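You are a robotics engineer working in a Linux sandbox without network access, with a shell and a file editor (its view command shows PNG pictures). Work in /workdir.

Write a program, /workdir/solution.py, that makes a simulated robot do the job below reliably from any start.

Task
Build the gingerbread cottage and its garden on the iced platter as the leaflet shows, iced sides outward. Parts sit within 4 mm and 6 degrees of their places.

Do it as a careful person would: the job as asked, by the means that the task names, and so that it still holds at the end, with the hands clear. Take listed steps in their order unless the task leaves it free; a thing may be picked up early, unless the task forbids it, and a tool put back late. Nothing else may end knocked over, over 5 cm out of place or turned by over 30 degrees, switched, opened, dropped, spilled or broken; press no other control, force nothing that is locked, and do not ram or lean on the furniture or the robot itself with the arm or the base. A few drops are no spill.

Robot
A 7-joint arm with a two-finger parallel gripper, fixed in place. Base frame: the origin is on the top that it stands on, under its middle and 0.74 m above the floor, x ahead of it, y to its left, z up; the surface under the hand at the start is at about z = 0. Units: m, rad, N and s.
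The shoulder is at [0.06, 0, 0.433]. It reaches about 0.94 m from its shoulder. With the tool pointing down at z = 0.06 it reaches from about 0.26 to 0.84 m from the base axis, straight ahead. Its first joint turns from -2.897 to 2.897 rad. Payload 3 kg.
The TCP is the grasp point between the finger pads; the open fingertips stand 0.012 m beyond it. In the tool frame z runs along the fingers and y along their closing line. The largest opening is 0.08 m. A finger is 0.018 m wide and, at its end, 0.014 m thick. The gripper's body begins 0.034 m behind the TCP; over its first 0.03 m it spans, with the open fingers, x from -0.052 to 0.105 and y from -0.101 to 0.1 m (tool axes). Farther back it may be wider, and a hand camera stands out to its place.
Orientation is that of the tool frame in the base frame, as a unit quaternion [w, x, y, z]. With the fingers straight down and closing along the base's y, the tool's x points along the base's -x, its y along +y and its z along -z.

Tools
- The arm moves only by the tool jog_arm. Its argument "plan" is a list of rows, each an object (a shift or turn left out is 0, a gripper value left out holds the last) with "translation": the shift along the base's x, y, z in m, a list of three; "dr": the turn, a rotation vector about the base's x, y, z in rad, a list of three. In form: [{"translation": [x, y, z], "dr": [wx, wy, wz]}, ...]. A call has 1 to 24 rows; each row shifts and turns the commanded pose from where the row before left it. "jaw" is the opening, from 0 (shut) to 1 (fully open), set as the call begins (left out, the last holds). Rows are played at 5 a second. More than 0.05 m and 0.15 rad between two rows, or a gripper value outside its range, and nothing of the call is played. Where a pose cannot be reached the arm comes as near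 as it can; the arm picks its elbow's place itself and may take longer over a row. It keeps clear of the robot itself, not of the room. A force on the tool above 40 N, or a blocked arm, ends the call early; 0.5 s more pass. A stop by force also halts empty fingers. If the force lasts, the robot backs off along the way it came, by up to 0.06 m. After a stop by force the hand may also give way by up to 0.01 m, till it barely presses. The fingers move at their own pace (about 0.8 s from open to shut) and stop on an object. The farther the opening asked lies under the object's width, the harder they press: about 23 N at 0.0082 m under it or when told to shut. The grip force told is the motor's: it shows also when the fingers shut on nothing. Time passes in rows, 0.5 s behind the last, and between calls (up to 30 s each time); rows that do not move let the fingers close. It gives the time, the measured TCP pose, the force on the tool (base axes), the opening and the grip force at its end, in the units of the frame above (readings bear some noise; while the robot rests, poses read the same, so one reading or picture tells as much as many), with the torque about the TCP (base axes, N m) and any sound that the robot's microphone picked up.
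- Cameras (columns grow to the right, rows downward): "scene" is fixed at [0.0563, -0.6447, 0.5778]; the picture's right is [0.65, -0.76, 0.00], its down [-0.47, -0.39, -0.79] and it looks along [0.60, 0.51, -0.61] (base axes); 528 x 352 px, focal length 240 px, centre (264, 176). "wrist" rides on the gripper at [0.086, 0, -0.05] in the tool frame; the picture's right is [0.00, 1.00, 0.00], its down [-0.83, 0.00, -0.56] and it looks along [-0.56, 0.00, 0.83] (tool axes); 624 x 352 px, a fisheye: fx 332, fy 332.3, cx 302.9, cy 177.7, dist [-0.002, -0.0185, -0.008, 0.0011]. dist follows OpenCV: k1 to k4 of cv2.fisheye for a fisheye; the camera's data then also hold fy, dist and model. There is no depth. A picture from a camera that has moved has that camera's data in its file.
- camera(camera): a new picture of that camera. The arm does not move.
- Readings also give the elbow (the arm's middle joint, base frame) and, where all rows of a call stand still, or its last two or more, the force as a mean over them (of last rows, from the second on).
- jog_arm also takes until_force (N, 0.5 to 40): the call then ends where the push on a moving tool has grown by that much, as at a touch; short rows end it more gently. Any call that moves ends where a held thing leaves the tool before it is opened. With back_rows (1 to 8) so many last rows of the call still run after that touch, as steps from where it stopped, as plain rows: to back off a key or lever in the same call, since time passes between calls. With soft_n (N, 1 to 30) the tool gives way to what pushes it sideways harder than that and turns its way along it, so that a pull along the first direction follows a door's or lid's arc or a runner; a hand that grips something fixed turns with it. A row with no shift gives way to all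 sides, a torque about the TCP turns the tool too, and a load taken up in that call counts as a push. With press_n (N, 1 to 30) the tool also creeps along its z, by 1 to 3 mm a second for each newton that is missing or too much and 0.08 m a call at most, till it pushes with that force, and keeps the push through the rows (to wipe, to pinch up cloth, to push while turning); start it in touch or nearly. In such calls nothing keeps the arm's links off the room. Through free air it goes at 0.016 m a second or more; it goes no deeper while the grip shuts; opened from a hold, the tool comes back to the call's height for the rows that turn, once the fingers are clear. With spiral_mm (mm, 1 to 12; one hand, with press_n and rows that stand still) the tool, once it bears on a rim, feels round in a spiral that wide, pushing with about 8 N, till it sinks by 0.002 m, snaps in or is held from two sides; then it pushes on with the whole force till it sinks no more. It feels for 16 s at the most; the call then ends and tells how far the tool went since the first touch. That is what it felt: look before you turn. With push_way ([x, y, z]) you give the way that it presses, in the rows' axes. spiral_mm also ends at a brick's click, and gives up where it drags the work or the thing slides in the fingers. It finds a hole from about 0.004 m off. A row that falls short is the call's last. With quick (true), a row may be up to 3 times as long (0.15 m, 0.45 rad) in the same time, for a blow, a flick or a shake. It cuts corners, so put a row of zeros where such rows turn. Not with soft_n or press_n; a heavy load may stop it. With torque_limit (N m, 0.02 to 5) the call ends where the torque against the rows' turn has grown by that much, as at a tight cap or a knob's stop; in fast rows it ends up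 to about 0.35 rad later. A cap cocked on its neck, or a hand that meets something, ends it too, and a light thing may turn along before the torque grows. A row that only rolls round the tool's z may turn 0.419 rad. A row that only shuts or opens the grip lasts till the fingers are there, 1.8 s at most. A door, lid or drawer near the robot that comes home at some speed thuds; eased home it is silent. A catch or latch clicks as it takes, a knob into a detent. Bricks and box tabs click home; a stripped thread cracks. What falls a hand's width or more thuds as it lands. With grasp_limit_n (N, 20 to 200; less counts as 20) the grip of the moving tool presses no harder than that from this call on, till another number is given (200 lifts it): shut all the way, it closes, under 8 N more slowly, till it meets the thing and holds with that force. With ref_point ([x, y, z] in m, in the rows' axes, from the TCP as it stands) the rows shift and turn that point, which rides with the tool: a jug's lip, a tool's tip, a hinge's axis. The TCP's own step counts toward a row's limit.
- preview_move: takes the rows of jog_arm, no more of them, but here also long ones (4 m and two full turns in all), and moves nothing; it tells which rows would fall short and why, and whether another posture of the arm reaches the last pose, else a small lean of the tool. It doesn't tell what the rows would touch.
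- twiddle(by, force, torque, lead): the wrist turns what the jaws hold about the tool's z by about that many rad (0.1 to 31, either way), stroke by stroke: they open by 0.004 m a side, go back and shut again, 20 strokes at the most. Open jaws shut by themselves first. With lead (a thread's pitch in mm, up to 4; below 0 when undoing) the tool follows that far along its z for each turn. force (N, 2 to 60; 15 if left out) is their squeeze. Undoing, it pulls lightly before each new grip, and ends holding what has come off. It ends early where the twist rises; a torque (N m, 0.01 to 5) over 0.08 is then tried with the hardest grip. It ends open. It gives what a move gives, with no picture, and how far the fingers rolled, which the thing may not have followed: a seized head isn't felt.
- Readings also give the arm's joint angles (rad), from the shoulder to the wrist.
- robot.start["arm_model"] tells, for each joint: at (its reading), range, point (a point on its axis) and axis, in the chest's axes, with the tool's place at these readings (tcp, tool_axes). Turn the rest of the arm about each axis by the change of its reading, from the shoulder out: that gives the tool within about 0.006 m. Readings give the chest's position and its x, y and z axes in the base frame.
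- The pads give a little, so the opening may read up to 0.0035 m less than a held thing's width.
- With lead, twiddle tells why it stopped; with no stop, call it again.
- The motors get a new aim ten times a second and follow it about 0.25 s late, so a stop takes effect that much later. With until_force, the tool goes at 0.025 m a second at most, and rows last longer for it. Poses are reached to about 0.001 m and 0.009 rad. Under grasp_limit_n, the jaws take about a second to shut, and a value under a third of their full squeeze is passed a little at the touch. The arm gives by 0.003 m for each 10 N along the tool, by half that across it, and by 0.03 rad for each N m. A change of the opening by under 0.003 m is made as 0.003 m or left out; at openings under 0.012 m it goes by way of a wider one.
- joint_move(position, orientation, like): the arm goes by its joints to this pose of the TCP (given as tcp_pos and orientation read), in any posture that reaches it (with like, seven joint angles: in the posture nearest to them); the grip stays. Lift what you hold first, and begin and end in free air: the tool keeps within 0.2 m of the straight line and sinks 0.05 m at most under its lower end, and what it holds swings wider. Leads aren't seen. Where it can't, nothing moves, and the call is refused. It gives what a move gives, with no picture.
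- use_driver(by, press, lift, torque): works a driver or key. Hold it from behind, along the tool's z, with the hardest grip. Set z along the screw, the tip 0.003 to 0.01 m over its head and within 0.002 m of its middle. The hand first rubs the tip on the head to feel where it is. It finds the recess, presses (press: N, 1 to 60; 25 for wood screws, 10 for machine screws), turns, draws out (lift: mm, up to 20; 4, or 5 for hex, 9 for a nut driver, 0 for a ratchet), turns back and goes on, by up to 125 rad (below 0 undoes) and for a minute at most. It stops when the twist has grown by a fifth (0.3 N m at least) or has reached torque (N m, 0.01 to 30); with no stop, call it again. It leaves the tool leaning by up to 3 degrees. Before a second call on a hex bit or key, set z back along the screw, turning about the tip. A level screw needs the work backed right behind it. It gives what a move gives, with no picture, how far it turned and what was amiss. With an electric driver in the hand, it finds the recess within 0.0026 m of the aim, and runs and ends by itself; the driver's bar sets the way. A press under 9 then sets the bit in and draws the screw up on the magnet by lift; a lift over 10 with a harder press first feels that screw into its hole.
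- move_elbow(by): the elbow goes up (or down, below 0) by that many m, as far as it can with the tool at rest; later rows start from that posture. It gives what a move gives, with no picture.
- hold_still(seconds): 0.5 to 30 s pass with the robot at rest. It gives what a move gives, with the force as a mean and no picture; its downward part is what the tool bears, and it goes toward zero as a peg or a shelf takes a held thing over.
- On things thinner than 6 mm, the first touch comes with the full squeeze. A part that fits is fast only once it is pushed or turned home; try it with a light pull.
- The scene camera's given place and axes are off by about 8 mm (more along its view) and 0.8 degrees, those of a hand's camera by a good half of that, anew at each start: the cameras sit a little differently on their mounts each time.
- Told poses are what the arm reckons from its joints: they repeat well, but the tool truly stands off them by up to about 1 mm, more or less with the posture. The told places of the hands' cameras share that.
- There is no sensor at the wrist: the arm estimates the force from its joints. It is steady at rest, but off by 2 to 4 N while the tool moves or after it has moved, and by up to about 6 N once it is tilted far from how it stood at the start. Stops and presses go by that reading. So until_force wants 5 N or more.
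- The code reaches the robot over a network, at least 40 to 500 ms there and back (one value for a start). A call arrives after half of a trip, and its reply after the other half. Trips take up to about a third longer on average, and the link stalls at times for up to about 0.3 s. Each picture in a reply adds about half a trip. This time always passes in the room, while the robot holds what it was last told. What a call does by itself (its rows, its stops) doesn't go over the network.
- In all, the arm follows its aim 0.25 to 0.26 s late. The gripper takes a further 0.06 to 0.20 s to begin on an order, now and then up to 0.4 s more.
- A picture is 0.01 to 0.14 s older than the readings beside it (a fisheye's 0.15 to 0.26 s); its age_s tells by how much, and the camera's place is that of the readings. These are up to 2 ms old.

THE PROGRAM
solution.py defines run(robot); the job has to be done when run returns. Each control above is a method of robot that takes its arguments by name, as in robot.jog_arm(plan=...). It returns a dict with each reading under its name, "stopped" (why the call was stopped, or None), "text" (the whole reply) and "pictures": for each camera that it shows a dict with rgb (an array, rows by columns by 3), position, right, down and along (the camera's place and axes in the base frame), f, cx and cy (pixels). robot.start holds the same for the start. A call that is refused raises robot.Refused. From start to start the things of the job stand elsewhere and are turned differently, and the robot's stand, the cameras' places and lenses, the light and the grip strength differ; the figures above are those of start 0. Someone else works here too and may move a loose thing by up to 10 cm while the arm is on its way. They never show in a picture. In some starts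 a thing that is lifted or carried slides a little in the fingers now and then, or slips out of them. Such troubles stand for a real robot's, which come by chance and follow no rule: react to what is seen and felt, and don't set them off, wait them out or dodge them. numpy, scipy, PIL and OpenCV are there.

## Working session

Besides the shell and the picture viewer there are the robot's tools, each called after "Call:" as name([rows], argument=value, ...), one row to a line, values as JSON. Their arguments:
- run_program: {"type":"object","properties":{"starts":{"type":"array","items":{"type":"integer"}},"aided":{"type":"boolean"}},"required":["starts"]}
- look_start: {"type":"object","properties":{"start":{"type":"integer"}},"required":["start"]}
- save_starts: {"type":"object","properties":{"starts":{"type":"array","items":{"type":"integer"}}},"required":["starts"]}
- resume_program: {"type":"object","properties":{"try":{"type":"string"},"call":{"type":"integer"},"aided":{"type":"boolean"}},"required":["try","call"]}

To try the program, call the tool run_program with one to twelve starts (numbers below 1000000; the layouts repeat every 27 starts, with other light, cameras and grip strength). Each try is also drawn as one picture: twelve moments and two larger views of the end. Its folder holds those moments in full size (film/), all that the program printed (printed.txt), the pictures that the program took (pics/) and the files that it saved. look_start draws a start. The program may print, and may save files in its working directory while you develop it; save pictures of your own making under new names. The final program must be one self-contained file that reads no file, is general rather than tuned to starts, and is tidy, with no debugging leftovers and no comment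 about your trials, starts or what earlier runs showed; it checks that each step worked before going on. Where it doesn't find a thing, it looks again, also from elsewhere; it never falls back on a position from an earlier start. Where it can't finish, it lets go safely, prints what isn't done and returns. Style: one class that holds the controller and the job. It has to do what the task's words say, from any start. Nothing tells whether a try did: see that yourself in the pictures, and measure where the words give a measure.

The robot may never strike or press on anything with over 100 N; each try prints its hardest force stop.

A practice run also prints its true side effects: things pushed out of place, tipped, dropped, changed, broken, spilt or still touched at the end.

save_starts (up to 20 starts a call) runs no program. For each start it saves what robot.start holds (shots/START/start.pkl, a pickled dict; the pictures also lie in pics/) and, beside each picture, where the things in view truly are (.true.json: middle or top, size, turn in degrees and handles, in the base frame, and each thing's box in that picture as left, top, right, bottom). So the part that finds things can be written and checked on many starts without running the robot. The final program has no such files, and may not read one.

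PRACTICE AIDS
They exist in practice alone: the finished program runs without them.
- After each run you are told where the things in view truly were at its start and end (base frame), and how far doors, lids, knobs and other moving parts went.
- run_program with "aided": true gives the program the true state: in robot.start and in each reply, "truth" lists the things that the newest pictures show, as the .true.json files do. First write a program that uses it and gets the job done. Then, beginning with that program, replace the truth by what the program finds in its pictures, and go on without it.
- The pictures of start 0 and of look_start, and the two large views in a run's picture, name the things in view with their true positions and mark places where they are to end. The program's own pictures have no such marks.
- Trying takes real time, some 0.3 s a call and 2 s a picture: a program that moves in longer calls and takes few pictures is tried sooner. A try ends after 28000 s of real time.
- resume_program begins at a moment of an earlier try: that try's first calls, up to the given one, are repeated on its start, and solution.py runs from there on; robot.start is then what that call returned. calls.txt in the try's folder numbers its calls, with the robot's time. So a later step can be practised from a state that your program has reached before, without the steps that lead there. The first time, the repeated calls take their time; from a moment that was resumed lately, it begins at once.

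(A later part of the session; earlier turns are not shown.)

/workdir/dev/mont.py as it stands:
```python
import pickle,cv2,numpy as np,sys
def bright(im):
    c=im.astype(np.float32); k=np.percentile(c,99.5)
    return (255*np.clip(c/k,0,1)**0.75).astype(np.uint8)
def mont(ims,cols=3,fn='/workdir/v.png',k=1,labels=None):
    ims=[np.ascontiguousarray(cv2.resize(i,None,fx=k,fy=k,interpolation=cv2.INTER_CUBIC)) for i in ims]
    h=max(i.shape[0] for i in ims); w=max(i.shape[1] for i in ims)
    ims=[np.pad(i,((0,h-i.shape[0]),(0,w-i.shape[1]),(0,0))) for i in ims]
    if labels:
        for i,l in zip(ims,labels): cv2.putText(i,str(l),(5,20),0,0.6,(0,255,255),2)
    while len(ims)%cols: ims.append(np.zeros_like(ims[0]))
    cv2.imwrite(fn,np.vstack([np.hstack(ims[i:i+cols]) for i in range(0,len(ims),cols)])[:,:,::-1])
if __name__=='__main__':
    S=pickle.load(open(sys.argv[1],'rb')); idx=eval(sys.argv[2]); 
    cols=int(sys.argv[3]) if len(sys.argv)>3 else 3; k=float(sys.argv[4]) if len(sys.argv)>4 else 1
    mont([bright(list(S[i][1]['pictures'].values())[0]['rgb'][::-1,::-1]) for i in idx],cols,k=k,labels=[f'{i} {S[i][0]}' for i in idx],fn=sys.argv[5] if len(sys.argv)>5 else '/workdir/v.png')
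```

```bash
cd /workdir; cat src/b_cam.py src/c_search.py
```

```text
# ---------------------------------------------------------------- pictures

def make_view(picture, mount):
    """A hand camera picture with its lens and its pose, corrected by the camera's mounting error."""
    u, _, v = np.linalg.svd(np.array([picture["right"], picture["down"], picture["along"]]).T)
    told = frame(*np.array(picture["position"]) * 1000)
    told[:3, :3] = u @ v
    return Record(told=told, pose=told @ mount, rgb=np.asarray(picture["rgb"], np.float32),
                  focal=np.array([picture["f"], picture.get("fy", picture["f"])]),
                  middle=np.array([picture["cx"], picture["cy"]]), lens=np.r_[np.array(picture["dist"])[::-1], 1])


def project(view, points):
    local = (points - view.pose[:3, 3]) @ view.pose[:3, :3]
    radius = np.maximum(np.hypot(local[..., 0], local[..., 1]), 1e-9)
    angle = np.minimum(np.arctan2(radius, local[..., 2]), 1.45)
    return local[..., :2] * (angle * np.polyval(view.lens, angle * angle) / radius)[..., None] * view.focal + view.middle


def rays_of(view, pixels):
    flat = (pixels - view.middle) / view.focal
    angle = bent = norm(flat, axis=-1)
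    for _ in range(6):
        angle = bent / np.polyval(view.lens, np.minimum(angle, 1.45) ** 2)
    return np.concatenate([unit(flat) * np.sin(angle)[..., None], np.cos(angle)[..., None]], -1) @ view.pose[:3, :3].T


def in_picture(view, pixels, border=3):
    return ((pixels > border) & (pixels < np.array(view.rgb.shape[1::-1]) - 1 - border)).all(-1)


def read(image, pixels):
    return ndimage.map_coordinates(image, [pixels[..., 1], pixels[..., 0]], order=1, mode="nearest")


def cast(eye, rays, bodies):
    """Distance to, body index of and colour of what each ray meets first."""
    depth, owner, colour = np.full(len(rays), np.inf), np.full(len(rays), -1), np.full(len(rays), OTHER)

    def passing(origin, directions, ball):
        toward = ball.centre - origin
        return np.flatnonzero(directions @ toward > np.sqrt(toward @ toward - ball.radius ** 2)
                              if norm(toward) > ball.radius else np.ones(len(directions), bool))

    for index, body in enumerate(bodies):
        origin, local = carry_points(inv(body.pose), eye), rays @ body.pose[:3, :3]
        near = passing(origin, local, body.shape)
        local = local[near]
        for piece in body.shape.solids if len(near) else []:
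            some = passing(origin, local, piece)
            if len(some):
                rate = local[some] @ piece.planes[:, :3].T
                reach = -(piece.planes[:, :3] @ origin + piece.planes[:, 3]) / np.where(rate == 0, 1e-12, rate)
                enter, leave = np.where(rate < 0, reach, 0).max(1), np.where(rate >= 0, reach, np.inf).min(1)
                hit = (enter < leave) & (enter < depth[near[some]])
                which = near[some[hit]]
                depth[which], owner[which], colour[which] = enter[hit], index, piece.colour
    return depth, owner, colour


def render(view, bodies, step=2):
    """What the model expects at every step-th pixel."""
    rows, columns = view.rgb.shape[:2]
    pixels = np.stack(np.meshgrid(np.arange(0, columns, step), np.arange(0, rows, step)), -1)
    layers = cast(view.pose[:3, 3], rays_of(view, pixels.reshape(-1, 2)), bodies)
    return [layer.reshape(pixels.shape[:2]) for layer in layers]


def ramp(value, low, high):
    return np.clip((value - low) / (high - low), 0, 1)


def classify(view, board_colour):
    """Adds to a view how much each pixel looks like each colour of the kit, judged against the board."""
    view.tone = (cv2.GaussianBlur(view.rgb, (0, 0), 0.7) + 2) / (board_colour + 2)
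    red, blue = (np.log(view.tone[..., k] / view.tone[..., 1]) for k in (0, 2))
    view.like = {BOARD: ramp(red, 0.08, 0.33), DOUGH: ramp(red, 0.46, 0.58) * ramp(-blue, 0.18, 0.38),
                 ICING: ramp(-red, -0.45, -0.3) * ramp(np.log(view.tone[..., 2]), -0.5, 0.7),
                 GREEN: ramp(-red, 0.02, 0.2) * ramp(-blue, 0.1, 0.35),
                 YELLOW: ramp(-blue, 0.5, 0.85) * ramp(-red, -0.56, -0.46) * ramp(red, 0.1, 0.25),
                 PINK: ramp(red, 0.45, 0.65) * ramp(blue, 0.12, 0.3)}
    return view


def outline_of(view, body, bodies):
    """The body's silhouette points that stand out against what lies behind them."""
    eye = view.pose[:3, 3]
    edges = body.shape.edges @ body.pose[:3, :3].T
    sight = edges[:, 0] + body.pose[:3, 3] - eye
    keep = ((edges[:, 2] * sight).sum(1) * (edges[:, 3] * sight).sum(1) < 0) & (body.shape.colours < WOOD)
    edges, sight, colours = edges[keep], sight[keep], body.shape.colours[keep]
    normal = np.cross(edges[:, 1], unit(sight))
    keep = (norm(normal, axis=1) > 0.25) & in_picture(view, project(view, eye + sight))
    edges, sight, colours, normal = edges[keep], sight[keep], colours[keep], unit(normal[keep])
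    normal *= np.sign((normal * (edges[:, 2] + edges[:, 3])).sum(1))[:, None]
    distance = norm(sight, axis=1)
    aside = normal * distance[:, None] / view.focal[0]
    depth, _, colour = cast(eye, unit(np.r_[sight - 0.3 * aside, sight + 2 * aside]), bodies)
    depth, behind = depth.reshape(2, -1), colour.reshape(2, -1)[1]
    keep = (depth[0] > distance - 10) & (depth[1] > distance - 0.5) & (behind != colours)
    colours = np.where((colours == DOUGH) & (behind == BOARD), BOARD, colours)
    return eye + sight[keep], normal[keep], edges[keep, 1], colours[keep]


def match_outline(view, body, bodies, reach):
    """Looks for the silhouette in the picture, up to reach pixels across it."""
    points, normal, tangent, colours = outline_of(view, body, bodies)
    pixels = project(view, points)
    across = unit(project(view, points + 0.1 * tangent) - pixels)[:, ::-1] * [1, -1]
    scale = ((project(view, points + 0.1 * normal) - pixels) * across).sum(1) / 0.1
    across, scale = across * np.sign(scale)[:, None], abs(scale)
    steps = np.arange(-reach - 2, reach + 2.01, 0.5)
    lines = pixels[:, None] + steps[:, None] * across[:, None]
    like = np.zeros(lines.shape[:2])
    for colour in np.unique(colours):
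        like[colours == colour] = read(view.like[colour], lines[colours == colour])
    tone = np.stack([read(view.tone[..., k], lines) for k in range(3)], -1)
    drop = np.clip(like[:, :-6] - like[:, 6:], 0, 1)
    sharp = norm(tone[:, 2:-4] - tone[:, 4:-2], axis=-1) * np.minimum(drop, 0.4)
    steps = steps[3:-3]
    best = np.clip((drop * np.sqrt(sharp) * np.exp(-0.5 * (steps / reach) ** 2)).argmax(1), 2, len(steps) - 3)
    rows = np.arange(len(best))
    best = np.clip(best - 2 + sharp[rows[:, None], best[:, None] + np.arange(-2, 3)].argmax(1), 1, len(steps) - 2)
    a, b, c = (sharp[rows, best + k] for k in (-1, 0, 1))
    offset = steps[best] + np.clip(0.25 * (a - c) / np.minimum(a - 2 * b + c, -1e-9), -0.5, 0.5)
    found = (drop[rows, best] > 0.25) & (b >= a) & (b >= c)
    return Record(points=points[found], normal=normal[found], scale=scale[found], offset=offset[found],
                  expected=len(points), all=pixels)


def hand_in(view):
    return Record(shape=view.fingers, pose=view.pose @ view.to_tool)


def fit(views, free, scenery, reaches=(6, 4, 3, 2), drift=(1.0, 0.002)):
    """Moves the free bodies till their silhouettes lie on the pictures' edges.

    free lists (body, slack, pivot): the body may give by about slack (mm and rad along its own
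    axes) about that point of it.  Views after the first may give by drift, as the arm's told pose
    is a little off, and all of them by mount.  Sets each body's share of matched edge points.
    """
    first_view = 6 * len(free)
    slack = np.concatenate([give for _, give in free] + [np.repeat(drift, 3)] * len(views))
    total = np.zeros(len(slack))
    for reach in reaches:
        rows, offsets = [], []
        for k, view in enumerate(views):
            bodies = scenery + [body for body, _ in free] + [hand_in(view)]
            for i, (body, _) in enumerate(free):
                seen = match_outline(view, body, bodies, reach)
                pull = seen.normal * seen.scale[:, None]

                def moving(axes, about):
                    return np.c_[pull @ axes, np.cross(seen.points - about, pull) @ axes]

                row = np.zeros((len(pull), len(slack)))
                row[:, 6 * i:6 * i + 6] = moving(body.pose[:3, :3], centre_of(body))
                row[:, first_view + 6 * k:first_view + 6 * k + 6] = -moving(view.pose[:3, :3], view.pose[:3, 3])
                rows.append(row)
                offsets.append(seen.offset)
        rows, offsets = np.concatenate(rows) * slack, np.concatenate(offsets)
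        step = np.zeros(len(slack))
        for spread in np.geomspace(reach, max(0.6, reach / 5), 8):
            weighted = rows.T / (1 + ((offsets - rows @ step) / spread) ** 2) ** 2 / 2
            step = np.linalg.solve(weighted @ rows + np.eye(len(slack)), weighted @ offsets - total)
        total += step
        step = (step * slack).reshape(-1, 6)
        for (body, _), move in zip(free, step):
            body.pose = body.pose @ twist(move, body.shape.centre)
        for view, move in zip(views, step[len(free):]):
            view.pose = view.pose @ twist(move)
    for body, _ in free:
        seen = [match_outline(view, body, scenery + [b for b, _ in free] + [hand_in(view)], 3) for view in views]
        body.matched = sum((abs(s.offset) < 1.2).sum() for s in seen)
        body.share = body.matched / max(1, sum(s.expected for s in seen))


# ---------------------------------------------------------------- searching

def spot_platter(view):
    """The platter's rough pose from the pattern of its icing beads, and how well that fits."""
    cell, count, half = 4.0, 150, 42
    white = view.rgb.min(-1) + 2
    white = ramp(cv2.GaussianBlur(white, (0, 0), 1) / cv2.GaussianBlur(white, (0, 0), 10), 1.2, 2).astype(np.float32)
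    steps = np.arange(-count, count + 1) * cell
    xs, ys = np.meshgrid(steps + view.pose[0, 3], steps + view.pose[1, 3], indexing="ij")
    pixels = project(view, np.stack([xs, ys, np.full_like(xs, 29)], -1))
    top_view = cv2.GaussianBlur((read(white, pixels) * in_picture(view, pixels)).astype(np.float32), (0, 0), 1)
    best = (0, None)
    for yaw in range(0, 360, 2):
        pattern = np.zeros((2 * half + 1, 2 * half + 1), np.float32)
        np.add.at(pattern, tuple((np.round(carry_points(frame(yaw=yaw), BEADS)[:, :2] / cell).astype(int) + half).T), 1)
        pattern = cv2.GaussianBlur(pattern, (0, 0), 1.2)
        score = cv2.matchTemplate(top_view, pattern, cv2.TM_CCOEFF_NORMED)
        score *= cv2.matchTemplate(top_view, pattern, cv2.TM_CCORR) > 0.1 * pattern.sum()
        i, j = np.unravel_index(score.argmax(), score.shape)
        if score[i, j] > best[0]:
            best = (score[i, j], frame(xs[i + half, j + half], ys[i + half, j + half], 0, yaw))
    return best


def board_colour_in(view, platter_pose):
    beside = [(x, y, BOARD_TOP) for x in range(-80, 81, 10) for y in (-160, 160)] + [(115, y, BOARD_TOP) for y in range(-130, 131, 10)]
    pixels = project(view, carry_points(platter_pose, beside))
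    return np.array([np.median(read(view.rgb[..., k], pixels[in_picture(view, pixels)])) for k in range(3)])


def colour_masks(view):
    """Which pixels may show a part of each colour."""
    red = np.log(view.tone[..., 0] / view.tone[..., 1])
    dough = (view.like[DOUGH] > 0.3) | (view.like[GREEN] > 0.5)
    white = (view.like[ICING] > 0.6) & (red > 0.03) & (red < 0.27)
    masks = {DOUGH: dough, ICING: white, YELLOW: view.like[YELLOW] > 0.3, PINK: view.like[PINK] > 0.3}
    return {colour: cv2.dilate(cv2.morphologyEx(mask.astype(np.uint8), cv2.MORPH_CLOSE, np.ones((5, 5))), np.ones((2, 2)))
            for colour, mask in masks.items()}


def carve(views, known, leaflet, corner, size, cell=3.0):
    """For each colour, the cells of a box that look so from all sides and are not explained by known bodies."""
    counts = np.ceil(np.array(size) / cell).astype(int)
    points = carry_points(corner, np.indices(counts).reshape(3, -1).T * cell).astype(np.float32)
    colours = (DOUGH, ICING, YELLOW, PINK)
    misses, fresh = np.zeros((2, len(colours), len(points)), np.int8)
    for view in views:
        depth, owner, shown = render(view, known + [hand_in(view)])
        backed = (owner >= 0) & (render(view, [leaflet])[0] > depth)
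        depth = ndimage.minimum_filter(depth, 3)
        masks = colour_masks(view)
        alive = np.flatnonzero((misses < 2).any(0))
        pixels = project(view, points[alive])
        alive, (us, vs) = alive[in_picture(view, pixels)], np.round(pixels[in_picture(view, pixels)]).astype(int).T
        seen = norm(points[alive] - view.pose[:3, 3], axis=1) < depth[vs // 2, us // 2] + 2
        for k, colour in enumerate(colours):
            explained = ndimage.binary_dilation(np.isin(shown, (colour, GREEN)) | ~backed, iterations=2)[vs // 2, us // 2]
            misses[k, alive] += seen & (masks[colour][vs, us] == 0)
            fresh[k, alive] += seen & (masks[colour][vs, us] > 0) & ~explained
    full = (fresh >= 2) * np.where(misses == 0, 1, 0.5 * (misses == 1) * (fresh >= 4))
    grids = [np.pad(grid.reshape(counts)[1:-2, 1:-2, 1:-2], (1, 2)).astype(np.float32) for grid in full]
    return Record(corner=corner, cell=cell, grids=dict(zip(colours, grids)))


@lru_cache(maxsize=None)
def probes(name):
    """Points in a part's middle plane: inside it, with their colours, and just outside its outline."""
    body = KINDS[name].shape
    step = 2 if len(body.solids) < 3 and KINDS[name].colour != DOUGH else 3
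    points = np.array([(0, y, z) for y in np.arange(-78, 79, step) for z in np.arange(-9, 129, step)], float)
    depths = np.array([depth_inside([s], points) for s in body.solids])
    inside, outside = np.flatnonzero(depths.max(0) > 1.5), np.flatnonzero((depths.max(0) < -2.5) & (depths.max(0) > -7))
    outside = outside[points[outside, 2] > 10] if KINDS[name].rack else outside
    inside, outside = (np.random.default_rng(0).permutation(some)[:110] for some in (inside, outside))
    return points[inside], np.array([s.colour for s in body.solids])[depths.argmax(0)[inside]], points[outside]


def seek(name, hull, upright, rng, tried=()):
    """The pose in which a part fills the carved cells best, other than the tried ones: a random search that narrows down."""
    inside, colours, outside = probes(name)
    main, centre = KINDS[name].colour, KINDS[name].shape.centre
    grids = {colour: ndimage.uniform_filter(hull.grids[colour], 2, origin=-1) for colour in np.unique(colours)}
    cells = np.argwhere(hull.grids[main] == 1) * hull.cell
    if not len(cells):
        return 0, None

    def filled(colour, points):
        index = (points / hull.cell).astype(int)
        return grids[colour][tuple(np.clip(index[..., k], 0, grids[colour].shape[k] - 1) for k in range(3))].mean(1)

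    def rate(turns, places):
        at = lambda points: np.einsum("nij,pj->npi", turns, points - centre, optimize=True) + places[:, None]
        score = np.mean([filled(c, at(inside[colours == c])) for c in grids], axis=0) - filled(main, at(outside))
        for pose in (inv(hull.corner) @ pose for pose in tried):
            alike = (abs(turns[:, :, 0] @ pose[:3, 0]) > 0.95) & (turns[:, :, 2] @ pose[:3, 2] > 0.95)
            score[alike & (norm(places - carry_points(pose, centre), axis=1) < 20)] = -1
        return score

    count, free = 20000, not upright
    angles = np.c_[rng.uniform(0, 360, count), rng.choice([0, 90, -90, 45, -45], count) + rng.normal(0, 15, count),
                   rng.choice([0, 0, 0, 45, -45, 90, -90, 180], count)]
    turns = Rotation.from_euler("ZYX", angles * (1, free, free), degrees=True)
    places = cells[rng.integers(len(cells), size=count)] - turns.apply(rng.choice(inside[colours == main], count) - centre)
    in_rack = upright and KINDS[name].rack is not None
    if in_rack:
        places[:, 2] = centre[2] + BOARD_TOP
    for spread in np.geomspace(6, 0.7, 12):
        scores = rate(turns.as_matrix(), places)
        order = np.argsort(-scores)
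        distinct = order[np.sort(np.unique(np.round(places[order] / (4 * spread)), axis=0, return_index=True)[1])]
        parents = np.repeat(distinct[:50], 40)
        noise = rng.normal(0, spread, (len(parents), 6)) * [1, 1, not in_rack, free, free, 1]
        noise[::40] = 0
        turns = Rotation.from_rotvec(noise[:, 3:] / KINDS[name].shape.radius) * turns[parents]
        places = places[parents] + noise[:, :3]
    pose = frame(*places[0])
    pose[:3, :3] = turns[0].as_matrix()
    return scores.max(), hull.corner @ pose @ frame(*-centre)


def erase(hull, body, margin):
    for grid in hull.grids.values():
        cells = np.argwhere(grid > 0)
        near = depth_inside(body.shape.solids, carry_points(inv(body.pose) @ hull.corner, cells * hull.cell)) > -margin
        grid[tuple(cells[near].T)] = 0


def iced_side(part, views, bodies):
    """+1 or -1: which face of a part shows the thin white lines."""
    inside = np.array(list(product([0], np.arange(-55, 56, 2.0), np.arange(14, 112, 2.0))))
    inside = inside[depth_inside(part.shape.solids, inside) > 3.5]
    samples = {1: [], -1: []}
    for view, side in product(views, samples):
        sight = carry_points(part.pose, inside + [4.5 * side, 0, 0]) - view.pose[:3, 3]
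        pixels = project(view, view.pose[:3, 3] + sight)
        clear = cast(view.pose[:3, 3], unit(sight), bodies + [hand_in(view)])[0] > norm(sight, axis=1)
        clear &= in_picture(view, pixels) & (unit(sight) @ part.pose[:3, 0] * side < -0.2)
        blue = view.tone[..., 2]
        samples[side] += list(read(blue / cv2.morphologyEx(blue, cv2.MORPH_OPEN, np.ones((7, 7))), pixels[clear]) > 2.2)
    white = {side: (np.sum(found) + 0.03 * 100) / (len(found) + 100) for side, found in samples.items()}
    return 1 if white[1] >= white[-1] else -1
```

```bash
cd /workdir; cat src/e_dev.py src/e_run.py src/x1.py dev/rp.py dev/t10.py
```

```text
import pickle, time, traceback
class Proxy:
    def __init__(s, r):
        s.r = r; s.start = r.start; s.Refused = r.Refused; s.n = 0; s.t = 0; s.truth = {}; s.last = r.start
        s.f = open('log.txt', 'w'); s.calls = open('calls.pkl', 'wb'); s.b = None; pickle.dump(('start', {}, r.start), s.calls)
    def log(s, *a):
        print(f'[{s.n} {s.t:.0f}]', *a, file=s.f, flush=True)
    def __getattr__(s, name):
        def call(**k):
            s.n += 1
            try: r = getattr(s.r, name)(**k)
            except s.r.Refused as e:
                s.log('REFUSED', name, str(e)[:200]); pickle.dump((name, k, str(e)), s.calls); raise
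            pickle.dump((name, k, r), s.calls); s.calls.flush(); s.t = r.get('t', s.t); s.last = r
            if r['stopped'] or 'heard' in r['text']: s.log('STOP', name, (r['stopped'] or '')[:130], r.get('wrist_force'), [l for l in r['text'].split('\n') if 'heard' in l])
            return r
        return call
def six(M): return np.round(np.r_[M[:3, 3], np.degrees(Rotation.from_matrix(M[:3, :3]).as_rotvec())], 1)
class Dev(CottageBuilder):
    def rel(s, M): return six(inv(s.platter.pose) @ M)
    def true(s, part):
        tr = s.robot.last.get('truth')
        if not tr: return ''
        tr = tr if isinstance(tr, list) else tr['things']
        c = [t for t in tr if all(w in t['name'] for w in part.name.split())]
        if not c: return ''
        t = min(c, key=lambda t: norm(np.array(t['centre']) * 1000 - centre_of(part)))
        return f"true {np.round(carry_points(inv(s.platter.pose), np.array(t['centre']) * 1000))} y{t['yaw']} t{t['tilt']}"
    def calibrate(s):
        r = super().calibrate(); s.robot.log('cal', len(r), six(s.mount), six(s.platter.pose), s.board_colour); return r
    def recognise(s, views, upright):
        t = time.time(); r = super().recognise(views, upright)
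        for p in r: s.robot.log(' found', p.name, s.rel(p.pose), p.matched, round(p.share, 2), s.true(p))
        s.robot.log('recognise', len(views), upright, round(time.time() - t, 1)); return r
    def plan(s, part, target):
        t = time.time()
        try: h, g = super().plan(part, target)
        except Stuck as e: s.robot.log('NOPLAN', part.name); raise
        s.robot.log('plan', part.name, 'grip', np.round(h.pose[:3, 3]), np.round(h.pose[:3, 2], 2), h.pose[:3, 1], 'goal', s.rel(g.pose), round(time.time() - t, 1)); return h, g
    def measure(s, part, hold):
        P = part.pose
        try: super().measure(part, hold)
        finally: s.robot.log(' meas', part.name, s.rel(part.pose), 'd', six(inv(P) @ part.pose), part.matched, round(part.share, 2), 'arm', np.round((s.tool - s.told)[:3, 3], 1), s.true(part))
    def swing_to(s, goal, joints):
        if s.held: s.robot.log(' SWING with part')
        return super().swing_to(goal, joints)
    def let_go(s, opening):
        p = s.held
        if p: s.robot.log(' release', s.rel(p.pose), s.robot.last.get('wrist_force'), 'arm', np.round((s.tool - s.told)[:3, 3], 1), s.platter.matched, s.true(p))
        super().let_go(opening)
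def run(robot):
    np.set_printoptions(suppress=True, linewidth=200); t = time.time(); P = Proxy(robot); b = Dev(P)
    try: b.build()
    except BaseException: P.log(traceback.format_exc()); print('EXC')
    P.log('end', round(time.time() - t))


def run(robot):
    CottageBuilder(robot).build()
def run(robot):
    np.set_printoptions(suppress=True, linewidth=200); P = Proxy(robot); b = Dev(P); out=[]
    b.follow([shifted(b.tool, UP * max(0, 400 - b.tool[2, 3]))], jaw=0.3)
    def J(tag,*rows,**k):
        r=robot.jog_arm(plan=[{'translation':[x/1000 for x in t[:3]],'dr':list(np.radians(t[3:])) if len(t)>3 else [0,0,0]} for t in rows],**k); b.note(r)
        out.append((tag,rows,b.told.copy(),b.joints.copy()))
    Z=(0,0,0)
    for hd in (90,180):
        b.travel(frame(480,200,200,yaw=hd,roll=180)); J('start',Z)
        for k in range(3): J('zero',Z,Z)
        for k in range(4):
            J('up',(0,0,10),Z); J('down',(0,0,-10),Z)
        for k in range(6): J('down4',(0,0,-4),Z)
        for ax in (0,1):
            for s in (1,-1):
                for k in range(6): J('tiny',tuple(0.25*s*(np.arange(3)==ax)),Z)
        for s in (1,-1):
            for k in range(6): J('tinyrot',(0,0,0,0.1*s,0,0),Z)
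        for k in range(3):
            J('up',*[(0,0,2)]*5,Z); J('slowdown',*[(0,0,-1)]*10,Z); J('zero',Z,Z,Z,Z)
    pickle.dump(out,open('out.pkl','wb'))
import sys,pickle,time,glob
exec(open('/workdir/solution.py').read())
from mont import mont,bright
np.set_printoptions(precision=2,suppress=True,linewidth=200)
def load(run):
    f=open(glob.glob(f'/workdir/runs/{run}*/calls.pkl')[0],'rb'); out=[]
    while True:
        try: out.append(pickle.load(f))
        except EOFError: return out
def things(tr): return tr if isinstance(tr,list) else tr['things']
def rebuild(C,upto=None):
    """builder with calibration from the first calls; returns builder and {call index: view}"""
    class R:
        start=C[0][2]; Refused=Exception
    b=CottageBuilder(R); cams=[i for i,c in enumerate(C) if c[0]=='camera']; st={'k':0}
    def prev(i):
        while C[i][0]=='camera' or isinstance(C[i][2],str): i-=1
        return C[i][2]
    def cam(camera):
        return C[st['i']][2]
    R.camera=staticmethod(cam); look0=b.look
    def at(i):
        st['i']=i; b.note(prev(i)); return look0()
    def look():
        st['k']+=1; return at(cams[st['k']-1])
    b.look=look; b.travel=lambda *a,**k:None; b.follow=lambda *a,**k:True; b.set_jaws=lambda *a:None
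    b.find_platter(); b.cal=b.calibrate(); b.at=at; b.cams=cams; b.st=st
    return b
def overlay(v,bodies,scen=[],k=3,crop=None,reach=3,pad=12):
    im=cv2.resize(bright(v.rgb),None,fx=k,fy=k,interpolation=cv2.INTER_CUBIC); allp=[]
    for b in bodies:
        s=match_outline(v,b,scen+bodies+[hand_in(v)],reach); allp.append(s.all)
        for p in s.all: cv2.circle(im,tuple(np.round((p+.5)*k-.5).astype(int)),1,(0,0,255),-1)
        for p,o in zip(project(v,s.points),s.offset): cv2.circle(im,tuple(np.round((p+.5)*k-.5).astype(int)),1,(0,255,255) if abs(o)<0.7 else (255,0,255) if o>0 else (255,255,0),-1)
    if crop is None:
        a=np.concatenate(allp); crop=np.r_[np.maximum(a.min(0)-pad,0),a.max(0)+pad].astype(int) if len(a) else (0,0,50,50)
    return im[crop[1]*k:crop[3]*k,crop[0]*k:crop[2]*k][::-1,::-1]
def pack(ims,width=1900,fn='/workdir/v.png'):
    rows=[[]]
    for i in ims:
        if sum(j.shape[1]+4 for j in rows[-1])+i.shape[1]>width and rows[-1]: rows.append([])
        rows[-1].append(i)
    out=[]
    for r in rows:
        h=max(i.shape[0] for i in r); o=np.hstack([np.pad(i,((0,h-i.shape[0]+4),(0,4),(0,0))) for i in r])[:,:width]; out.append(np.pad(o,((0,0),(0,width-o.shape[1]),(0,0))))
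    cv2.imwrite(fn,np.vstack(out)[:,:,::-1])
def pics(C,idx,cols=3,k=1): mont([bright(C[i][2]['pictures']['wrist']['rgb'][::-1,::-1]) for i in idx],cols,k=k,labels=idx)
def tool_of(r):
    M=frame(*np.array(r['tcp_pos'])*1000); M[:3,:3]=Rotation.from_quat(np.roll(r['orientation'],-1)).as_matrix(); return M
def track(C,name,a,b):
    last=None
    for i in range(a,min(b,len(C))):
        n,k,r=C[i]
        if isinstance(r,str) or 'tcp_pos' not in r: continue
        T=tool_of(r); c=[t for t in things(r['truth']) if name in t['name']]
        if not c: continue
        t=min(c,key=lambda t:norm(np.array(t['centre'])*1000-T[:3,3])); p=np.array(t['centre'])*1000
        print(i,r['t'],np.round(T[:3,3],1),'op',round(r['opening']*1000,1),'in tool',np.round(carry_points(inv(T),p),1),t['yaw'],t['tilt'],'F',r['wrist_force'],'S' if r['stopped'] else '')
LAYS={0:(520,235,0),1:(420,335,0),2:(520,185,0),4:(498.5,-95.5,-45),9:(470,285,0),22:(470,235,0)}
for a,bs in{0:(10,14,17,18,24,25),1:(7,),2:(3,8,11,13,15,16,19,20,21,26),4:(5,6,12),22:(23,)}.items():
    for b in bs: LAYS[b]=LAYS[a]
def WOF(run): x,y,a=LAYS[int(run.split('start')[1])%27]; return frame(x,y,0,a)
RACK=[('door gable',-5,-285),('heart gable',-85,-285),('wall',0,250),('wall',80,250),('roof',80,-285),('roof',160,-285),('candy stick',165,0),('forked tree',-85,210),('arched tree',-85,315),('fence',160,210),('fence',160,315),('yellow lollipop',0,360),('pink lollipop',80,360)]
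def nominal(b,n):
    W=b.platter.pose
    b.parts=[Record(name=m,shape=KINDS[m].shape,pose=W@frame(x,y,21 if 'stick' in m else 12),found=True,place=None) for m,x,y in RACK]
    b.racks=[Record(shape=KINDS[p.name].rack,pose=p.pose.copy(),name=p.name) for p in b.parts if KINDS[p.name].rack]
    for p,tg in zip(b.parts[:n],LEAFLET): p.pose=W@tg.pose; p.place=tg
exec(open('rp.py').read())
C=load(sys.argv[1]); b=rebuild(C); views=b.cal+[b.at(i) for i in b.cams[b.st['k']:b.st['k']+10]]
b.views_round=lambda *a:[]
ta=b.tell_apart
def ta2(f,s,v):
    ta(f,s,v); m=f.matched+s.matched; fit(v,[(f,FIXED),(s,FIXED)],[x for x in b.scenery(f) if x is not s],()); print(f.name,s.name,m,f.matched+s.matched)
b.tell_apart=ta2
bf=b.best_match
def bf2(c,v,u):
    c=list(c); p=bf(c,v,u); print('  ',len(c),p.name,round(p.share,2),six(inv(b.platter.pose)@p.pose)); return p
b.best_match=bf2
t=time.time(); b.survey(views); print(time.time()-t)
for p in b.parts: print(p.name,p.found,six(inv(b.platter.pose)@p.pose),round(p.share,2))
```

```bash
cd /workdir; ls runs/012_start4 runs/012_start4/film | head -40; cat runs/012_start4/log.txt | cut -c1-220 | head -90
```

```text
runs/012_start4:
calls.pkl
calls.txt
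film
film.png
log.txt
pics
printed.txt
solution.py

runs/012_start4/film:
00_0s.png
01_30s.png
02_65s.png
03_90s.png
04_156s.png
05_221s.png
06_279s.png
07_389s.png
08_482s.png
09_598s.png
10_822s.png
11_904s.png
[27 42] cal 5 [ 4.5  2.8 -3.8  0.1  0.3 -0. ] [497.8 -95.9  -0.3  -0.   -0.  -44.9] [71.90204 75.59858 58.02626]
[65 95]  found heart gable [ -85.8 -285.4   11.     0.    -0.    -0. ] 1016 0.73 true [ -85. -284.   71.] y45.0 t0
[65 95]  found door gable [  -5.8 -284.8   10.7    0.    -0.    -0.1] 1146 0.59 true [  -5. -285.   71.] y45.0 t0
[65 95]  found roof [  79.3 -284.8   11.2    0.    -0.    -0.1] 494 0.67 true [  80. -285.   53.] y45.0 t0
[65 95]  found wall [ 80.2 250.    9.9   0.    0.    0. ] 345 0.59 true [ 81. 251.  45.] y45.0 t0
[65 95]  found arched tree [-85.2 315.6  10.6   0.    0.    0.5] 399 0.37 true [-84. 316.  56.] y45.0 t0
[65 95]  found forked tree [-85.6 210.7  10.7   0.   -0.   -0.8] 385 0.42 true [-84. 211.  56.] y45.0 t0
[65 95]  found wall [ -0.4 250.5   9.8   0.    0.   -0.4] 429 0.58 true [  1. 250.  45.] y45.0 t0
[65 95]  found roof [ 159.3 -285.3   12.3    0.     0.    -0.4] 261 0.53 true [ 159. -285.   53.] y45.0 t0
[65 95]  found fence [160.  210.2  10.6   0.    0.   -0.2] 561 0.59 true [161. 210.  31.] y45.0 t0
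[65 95]  found fence [ 159.8  315.7   10.2   -0.     0.  -179.7] 433 0.61 true [161. 315.  31.] y45.0 t0
[65 95]  found yellow lollipop [  0.  360.8  10.2   0.    0.    4.2] 48 0.1 true [  1. 361.  46.] y45.0 t0
[65 95]  found pink lollipop [ 80.3 360.7  11.    0.   -0.   -5.6] 43 0.13 true [ 82. 361.  46.] y45.0 t0
[65 95] recognise 15 True 37.9
[65 95]  found candy stick [166.2  -1.3  19.5   0.   -0.   -0. ] 516 0.57 true [165.   0.  27.] y134.0 t90
[65 95] recognise 15 True 10.1
[65 95] plan door gable grip [ 0.  0. 98.] [ 0.  0. -1.] [1. 0. 0.] goal [ 13. -45.  24.   0.  -0.   0.] 0.5
[70 136]  meas door gable [  -6.3 -284.9   10.6   -0.2   -0.1   -0.1] d [-0.5 -0.1 -0.1 -0.2 -0.1  0. ] 407 0.84 arm [-0.1 -0.1  0.1] true [  -5. -285.   71.] y45.0 t0
[86 159]  release [ 13.2 -44.4  24.4   0.3  -0.2   0.4] [-0.6, -1.3, -0.2] arm [ 0.3  0.  -0. ] 402 true [ 12. -45.  85.] y45.0 t0
[97 175]  meas door gable [ 12.8 -44.7  23.5   0.   -0.4   0.2] d [-0.3 -0.3 -0.9 -0.2 -0.2 -0.2] 393 0.66 arm [-0.1  0.4 -0.7] true [ 13. -44.  83.] y45.0 t0
[97 175] plan heart gable grip [ 0.  0. 98.] [ 0.  0. -1.] [1. 0. 0.] goal [-63. -45.  24.  -0.  -0. 180.] 0.6
[103 186]  meas heart gable [ -85.2 -285.5   11.6   -0.2   -0.2   -0. ] d [ 0.6 -0.1  0.6 -0.2 -0.2 -0. ] 399 0.88 arm [ 0.4  0.3 -0.2] true [ -85. -284.   71.] y45.0 t0
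[121 216]  release [ -63.4  -44.2   24.4    0.3    0.4 -180. ] [-0.1, -0.4, -0.1] arm [-0.5  1.  -1.3] 286 true [-63. -45.  85.] y-135.0 t1
[132 232]  meas heart gable [ -63.7  -45.7   23.4    0.1   -0.2 -179.9] d [ 0.2  1.5 -1.   0.4 -0.2  0. ] 325 0.65 arm [-0.   0.   0.2] true [-63. -45.  83.] y-135.0 t0
[132 232] plan wall grip [ 0.  0. 60.] [ 0.  0. -1.] [1. 0. 0.] goal [-25.  -5.  24.  -0.  -0.  90.] 0.2
[141 245]  meas wall [ -0.1 250.   11.3   0.   -0.1  -0.1] d [ 0.3 -0.5  1.5  0.  -0.1  0.3] 324 0.81 arm [ 0.2 -0.9  0.8] true [  1. 250.  45.] y45.0 t0
[161 282]  release [-24.6  -4.6  23.6   0.   -0.1  90.2] [-0.7, -0.3, 0.1] arm [ 0.1 -0.3  0. ] 360 true [-25.  -4.  57.] y135.0 t0
[167 290]  meas wall [-25.7  -4.8  23.7   0.2  -0.2  90. ] d [-0.2  1.1  0.1  0.1 -0.2 -0.2] 194 0.83 arm [ 0.  -0.3  0. ] true [-25.  -4.  57.] y135.0 t0
[167 290] plan wall grip [ 0.  0. 60.] [ 0.  0. -1.] [1. 0. 0.] goal [-25. -85.  24.   0.   0. -90.] 0.3
[176 306]  meas wall [ 79.9 250.2  11.3   0.1  -0.3  -0.1] d [-0.3  0.2  1.4  0.1 -0.3 -0.1] 339 0.85 arm [ 0.3 -0.7  1. ] true [ 81. 251.  45.] y45.0 t0
[196 341]  release [-25.1 -84.8  23.6  -0.1   0.2 -90.3] [-0.9, -0.7, 0.2] arm [-0.3 -1.5  0.7] 237 true [-25. -84.  57.] y-45.0 t0
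[202 348]  meas wall [-25.2 -85.2  22.9  -0.1   0.3 -90.8] d [ 0.4 -0.  -0.7  0.   0.1 -0.5] 124 0.69 arm [-0.4 -1.9  0.5] true [-25. -84.  57.] y-45.0 t0
[202 348] plan roof grip [ 0.  0. 73.] [ 0.  0. -1.] [1. 0. 0.] goal [ -25.  -105.8   86.8  -35.2  -35.2  -84.9] 0.5
[208 362]  meas roof [  78.9 -284.8   10.9   -0.    -0.1    0. ] d [-0.4  0.  -0.3 -0.  -0.1  0.1] 198 0.88 arm [ 0.3 -0.   0.2] true [  80. -285.   53.] y45.0 t0
[229 397] STOP jog_arm stopped in row 3: the force on the tool changed by as much as was asked; the commanded pose now lies on the row's line, as far alo [-0.6, -2.0, -1.6] []
[229 397]  release [ -25.3 -103.6   89.6  -35.4  -35.1  -85.2] [-0.6, -2.0, -1.6] arm [-0.  -1.4  1.5] 36 true [-25. -73. 118.] y-46.0 t45
[237 408]  meas roof [ -26.2 -105.2   86.8  -35.9  -35.2  -85.1] d [-0.8 -0.9 -3.1 -0.2 -0.4  0.2] 175 0.81 arm [-0.1 -0.2  0.9] true [-25. -76. 115.] y-45.0 t45
[237 408] plan roof grip [  0. -59.  55.] [ 0.    0.67 -0.74] [1. 0. 0.] goal [-25.   15.8  86.8  35.2 -35.2  84.9] 0.6
[243 419]  meas roof [ 158.1 -284.8    9.5    0.2    0.3   -0.4] d [-1.2  0.6 -2.8  0.2  0.3  0. ] 125 0.78 arm [ 0.4 -0.4  0.1] true [ 159. -285.   53.] y45.0 t0
[262 449]  release [-24.9  14.9  87.5  35.4 -35.2  85. ] [-1.0, -0.9, 1.6] arm [0.7 0.  1.5] 111 true [-24. -15. 117.] y134.0 t45
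[268 457]  meas roof [-25.7  12.5  83.7  33.  -32.6  86.3] d [-4.4  0.7 -1.   0.3  3.3  0.4] 103 0.64 arm [0.8 0.2 1.8] true [-25. -13. 116.] y135.0 t45
[268 457] plan candy stick grip [ 0.  0. 14.] [ 0.  0. -1.] [1. 0. 0.] goal [-25. -45. 144.  -0.  -0.  90.] 0.5
[277 470]  meas candy stick [165.   -0.1  21.3   0.    0.7  -0. ] d [-1.2  1.2  1.8  0.   0.7 -0. ] 179 0.76 arm [0.6 0.5 0.5] true [165.   0.  27.] y135.0 t90
[294 496]  release [-24.9 -44.7 144.6   0.2  -0.1  89.8] [0.0, 0.6, 2.6] arm [ 0.   0.6 -0.4] 211 true [-26. -44. 148.] y45.0 t90
[302 506]  meas candy stick [-26.5 -45.  142.8  -0.3  -0.1  90. ] d [-0.4  1.6 -1.8 -0.3  0.3  0.2] 150 0.82 arm [-0.3 -0.2 -0.1] true [-26. -44. 149.] y45.0 t90
[302 506] plan forked tree grip [ 0. 16. 72.] [ 0. -0. -1.] [1. 0. 0.] goal [-40. 100.  24.   0.  -0.   0.] 0.4
[316 536]  meas forked tree [-85.4 208.4  10.5  -0.9  -0.    0.1] d [ 0.2 -2.3 -0.3 -0.9 -0.   0.9] 121 0.6 arm [-0.3 -1.   0.4] true [-84. 211.  56.] y45.0 t0
[332 558]  release [-40.4  99.8  23.8  -0.2  -0.2  -0.2] [-1.6, -2.0, 0.1] arm [-0.  -2.3  0.3] 375 true [-41. 102.  70.] y45.0 t1
[338 565]  meas forked tree [-40.6 100.6  23.3   0.1  -0.    0. ] d [-0.2  0.8 -0.6  0.3  0.1  0.2] 108 0.5 arm [ 0.1 -1.8  0.7] true [-40. 101.  68.] y45.0 t0
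[338 565] plan arched tree grip [  0. -16.  72.] [ 0.  0. -1.] [1. 0. 0.] goal [-40. 100.  24.  -0.  -0.  90.] 0.3
[342 573]  meas arched tree [-85.1 314.5  10.7  -0.5  -0.4   0.5] d [ 0.1 -1.1  0.1 -0.5 -0.4  0. ] 137 0.61 arm [-0.2 -1.2  0.4] true [-84. 316.  56.] y45.0 t0
[362 611]  release [-40.5 100.3  23.8  -0.    0.1  89.9] [0.1, 0.4, 0.9] arm [-0.1 -0.7  0.4] 217 true [-41. 101.  69.] y135.0 t1
[370 622]  meas arched tree [-40.8  99.8  23.5  -0.5  -0.1  90.2] d [-0.5  0.3 -0.3 -0.4  0.2  0.3] 117 0.74 arm [0.2 0.1 0.2] true [-41. 101.  68.] y135.0 t0
[370 622] plan fence grip [  0. -22.  33.] [ 0.    0.47 -0.88] [1. 0. 0.] goal [ 73.   5.  24.  -0.  -0. 180.] 0.7
[376 632]  meas fence [160.1 209.5  11.   -0.4  -0.7   0. ] d [ 0.1 -0.7  0.4 -0.4 -0.7  0.2] 210 0.88 arm [0.3 0.1 0.5] true [161. 210.  31.] y45.0 t0
[394 660]  release [  73.2    5.6   24.6    0.2   -0.1 -179.9] [2.5, 1.1, 1.6] arm [ 0.1 -0.   0.1] 147 true [73.  5. 45.] y-135.0 t0
[400 667]  meas fence [ 72.7   4.9  23.7  -1.5  -1.2 180. ] d [ 0.6  0.7 -0.9 -0.8  0.8 -0.1] 224 0.76 arm [0.2 0.2 0. ] true [73.  5. 43.] y-135.0 t0
[400 667] plan fence grip [ 0. 22. 33.] [ 0.   -0.47 -0.88] [1. 0. 0.] goal [ 73. -95.  24.  -0.  -0. 180.] 0.4
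[406 677]  meas fence [160.3 315.7   9.   -1.2   0.1 179.8] d [-0.5  0.  -1.2  0.1  0.8 -0.6] 96 0.67 arm [ 0.  -0.1  0. ] true [161. 315.  31.] y45.0 t0
[424 706]  release [  73.3  -94.4   25.     0.2    0.4 -180. ] [1.2, 1.1, 2.2] arm [ 1.4 -0.   1.1] 148 true [ 73. -96.  46.] y45.0 t0
[430 713]  meas fence [ 73.  -95.2  22.8  -2.2   0.5 180. ] d [ 0.3  0.8 -2.2  0.6  1.3 -0. ] 87 0.61 arm [1.1 0.2 1.3] true [ 72. -95.  43.] y45.0 t0
[430 713] plan yellow lollipop grip [ 0.  0. 57.] [ 0.  0. -1.] [1. 0. 0.] goal [60. 75. 24.  0. -0.  0.] 0.7
[439 729]  meas yellow lollipop [ -0.5 361.   11.2  -0.1  -0.2   1.3] d [-0.5  0.2  1.  -0.1 -0.2 -2.9] 98 0.83 arm [ 0.  0. -0.] true [  1. 361.  46.] y45.0 t0
[455 754]  release [60.5 75.8 24.5  0.1 -0.  -0.2] [-0.8, 0.0, 2.2] arm [ 0.4 -1.5  1. ] 245 true [60. 76. 58.] y45.0 t0
[466 775]  meas yellow lollipop [59.8 75.9 24.3  0.1 -0.4 -0. ] d [-0.7  0.1 -0.2  0.  -0.3  0.2] 100 0.83 arm [-0.4  0.8 -0.7] true [60. 76. 58.] y45.0 t0
[466 775] plan pink lollipop grip [ 0.  0. 57.] [ 0.  0. -1.] [1. 0. 0.] goal [ 40. 118.  24.   0.  -0.   0.] 0.8
[475 793]  meas pink lollipop [ 79.7 361.1  11.1   0.1   0.   -1. ] d [-0.6  0.3  0.1  0.1  0.1  4.7] 101 0.86 arm [ 0.1 -0.1 -0.2] true [ 82. 361.  46.] y45.0 t0
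[492 819]  release [ 40.4 118.2  24.6   0.2  -0.1   0.2] [-1.9, -0.4, -0.1] arm [ 0.1 -0.8  0.7] 175 true [ 41. 118.  59.] y45.0 t0
[498 827]  meas pink lollipop [ 40.2 119.   24.3   8.1  -3.5  -0.6] d [-0.2  0.7 -0.3  7.9 -3.5 -0.9] 105 0.83 arm [ 0.1 -1.1  0.7] true [ 39. 115.  58.] y44.0 t9
[498 827] plan pink lollipop grip [ 0.  0. 57.] [ 0.   -0.26 -0.97] [1. 0. 0.] goal [ 40. 118.  24.   0.  -0.   0.] 0.4
[502 832]  meas pink lollipop [ 40.3 119.6  24.4   8.9  -3.7  -1.2] d [ 0.1  0.6 -0.   0.8 -0.1 -0.6] 104 0.83 arm [-0.  -1.3  0.6] true [ 39. 115.  58.] y44.0 t9
[519 858]  release [ 40.  117.8  24.    0.1  -0.2  -0.1] [-0.7, 0.3, 0.1] arm [ 0.1 -1.1  1. ] 194 true [ 39. 118.  58.] y45.0 t1
[525 865]  meas pink lollipop [ 39.8 117.5  24.2  -8.7   2.1  -0.7] d [-0.2 -0.3  0.3 -8.8  2.4 -0.5] 108 0.89 arm [ 0.2 -0.8  1.1] true [ 42. 123.  58.] y44.0 t10
[525 865] plan pink lollipop grip [ 0.  0. 57.] [ 0.  0. -1.] [1. 0. 0.] goal [ 40. 118.  24.   0.  -0.   0.] 0.6
[529 871]  meas pink lollipop [ 39.8 117.   24.1  -9.3   2.1  -1.2] d [ 0.  -0.5 -0.2 -0.6 -0.  -0.5] 104 0.86 arm [-0. -1.  1.] true [ 42. 123.  58.] y44.0 t10
[546 894]  release [ 40.1 119.   24.1   0.2  -0.   -0.2] [-1.2, -0.5, -0.9] arm [ 0.4 -1.4  0.6] 168 true [ 40. 119.  59.] y45.0 t1
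[552 902]  meas pink lollipop [ 39.5 118.8  24.    0.   -0.1  -0.1] d [-0.6 -0.2 -0.1 -0.2 -0.1  0.1] 106 0.88 arm [ 0.5 -1.   1. ] true [ 40. 119.  58.] y45.0 t0
[553 904] end 1176
```

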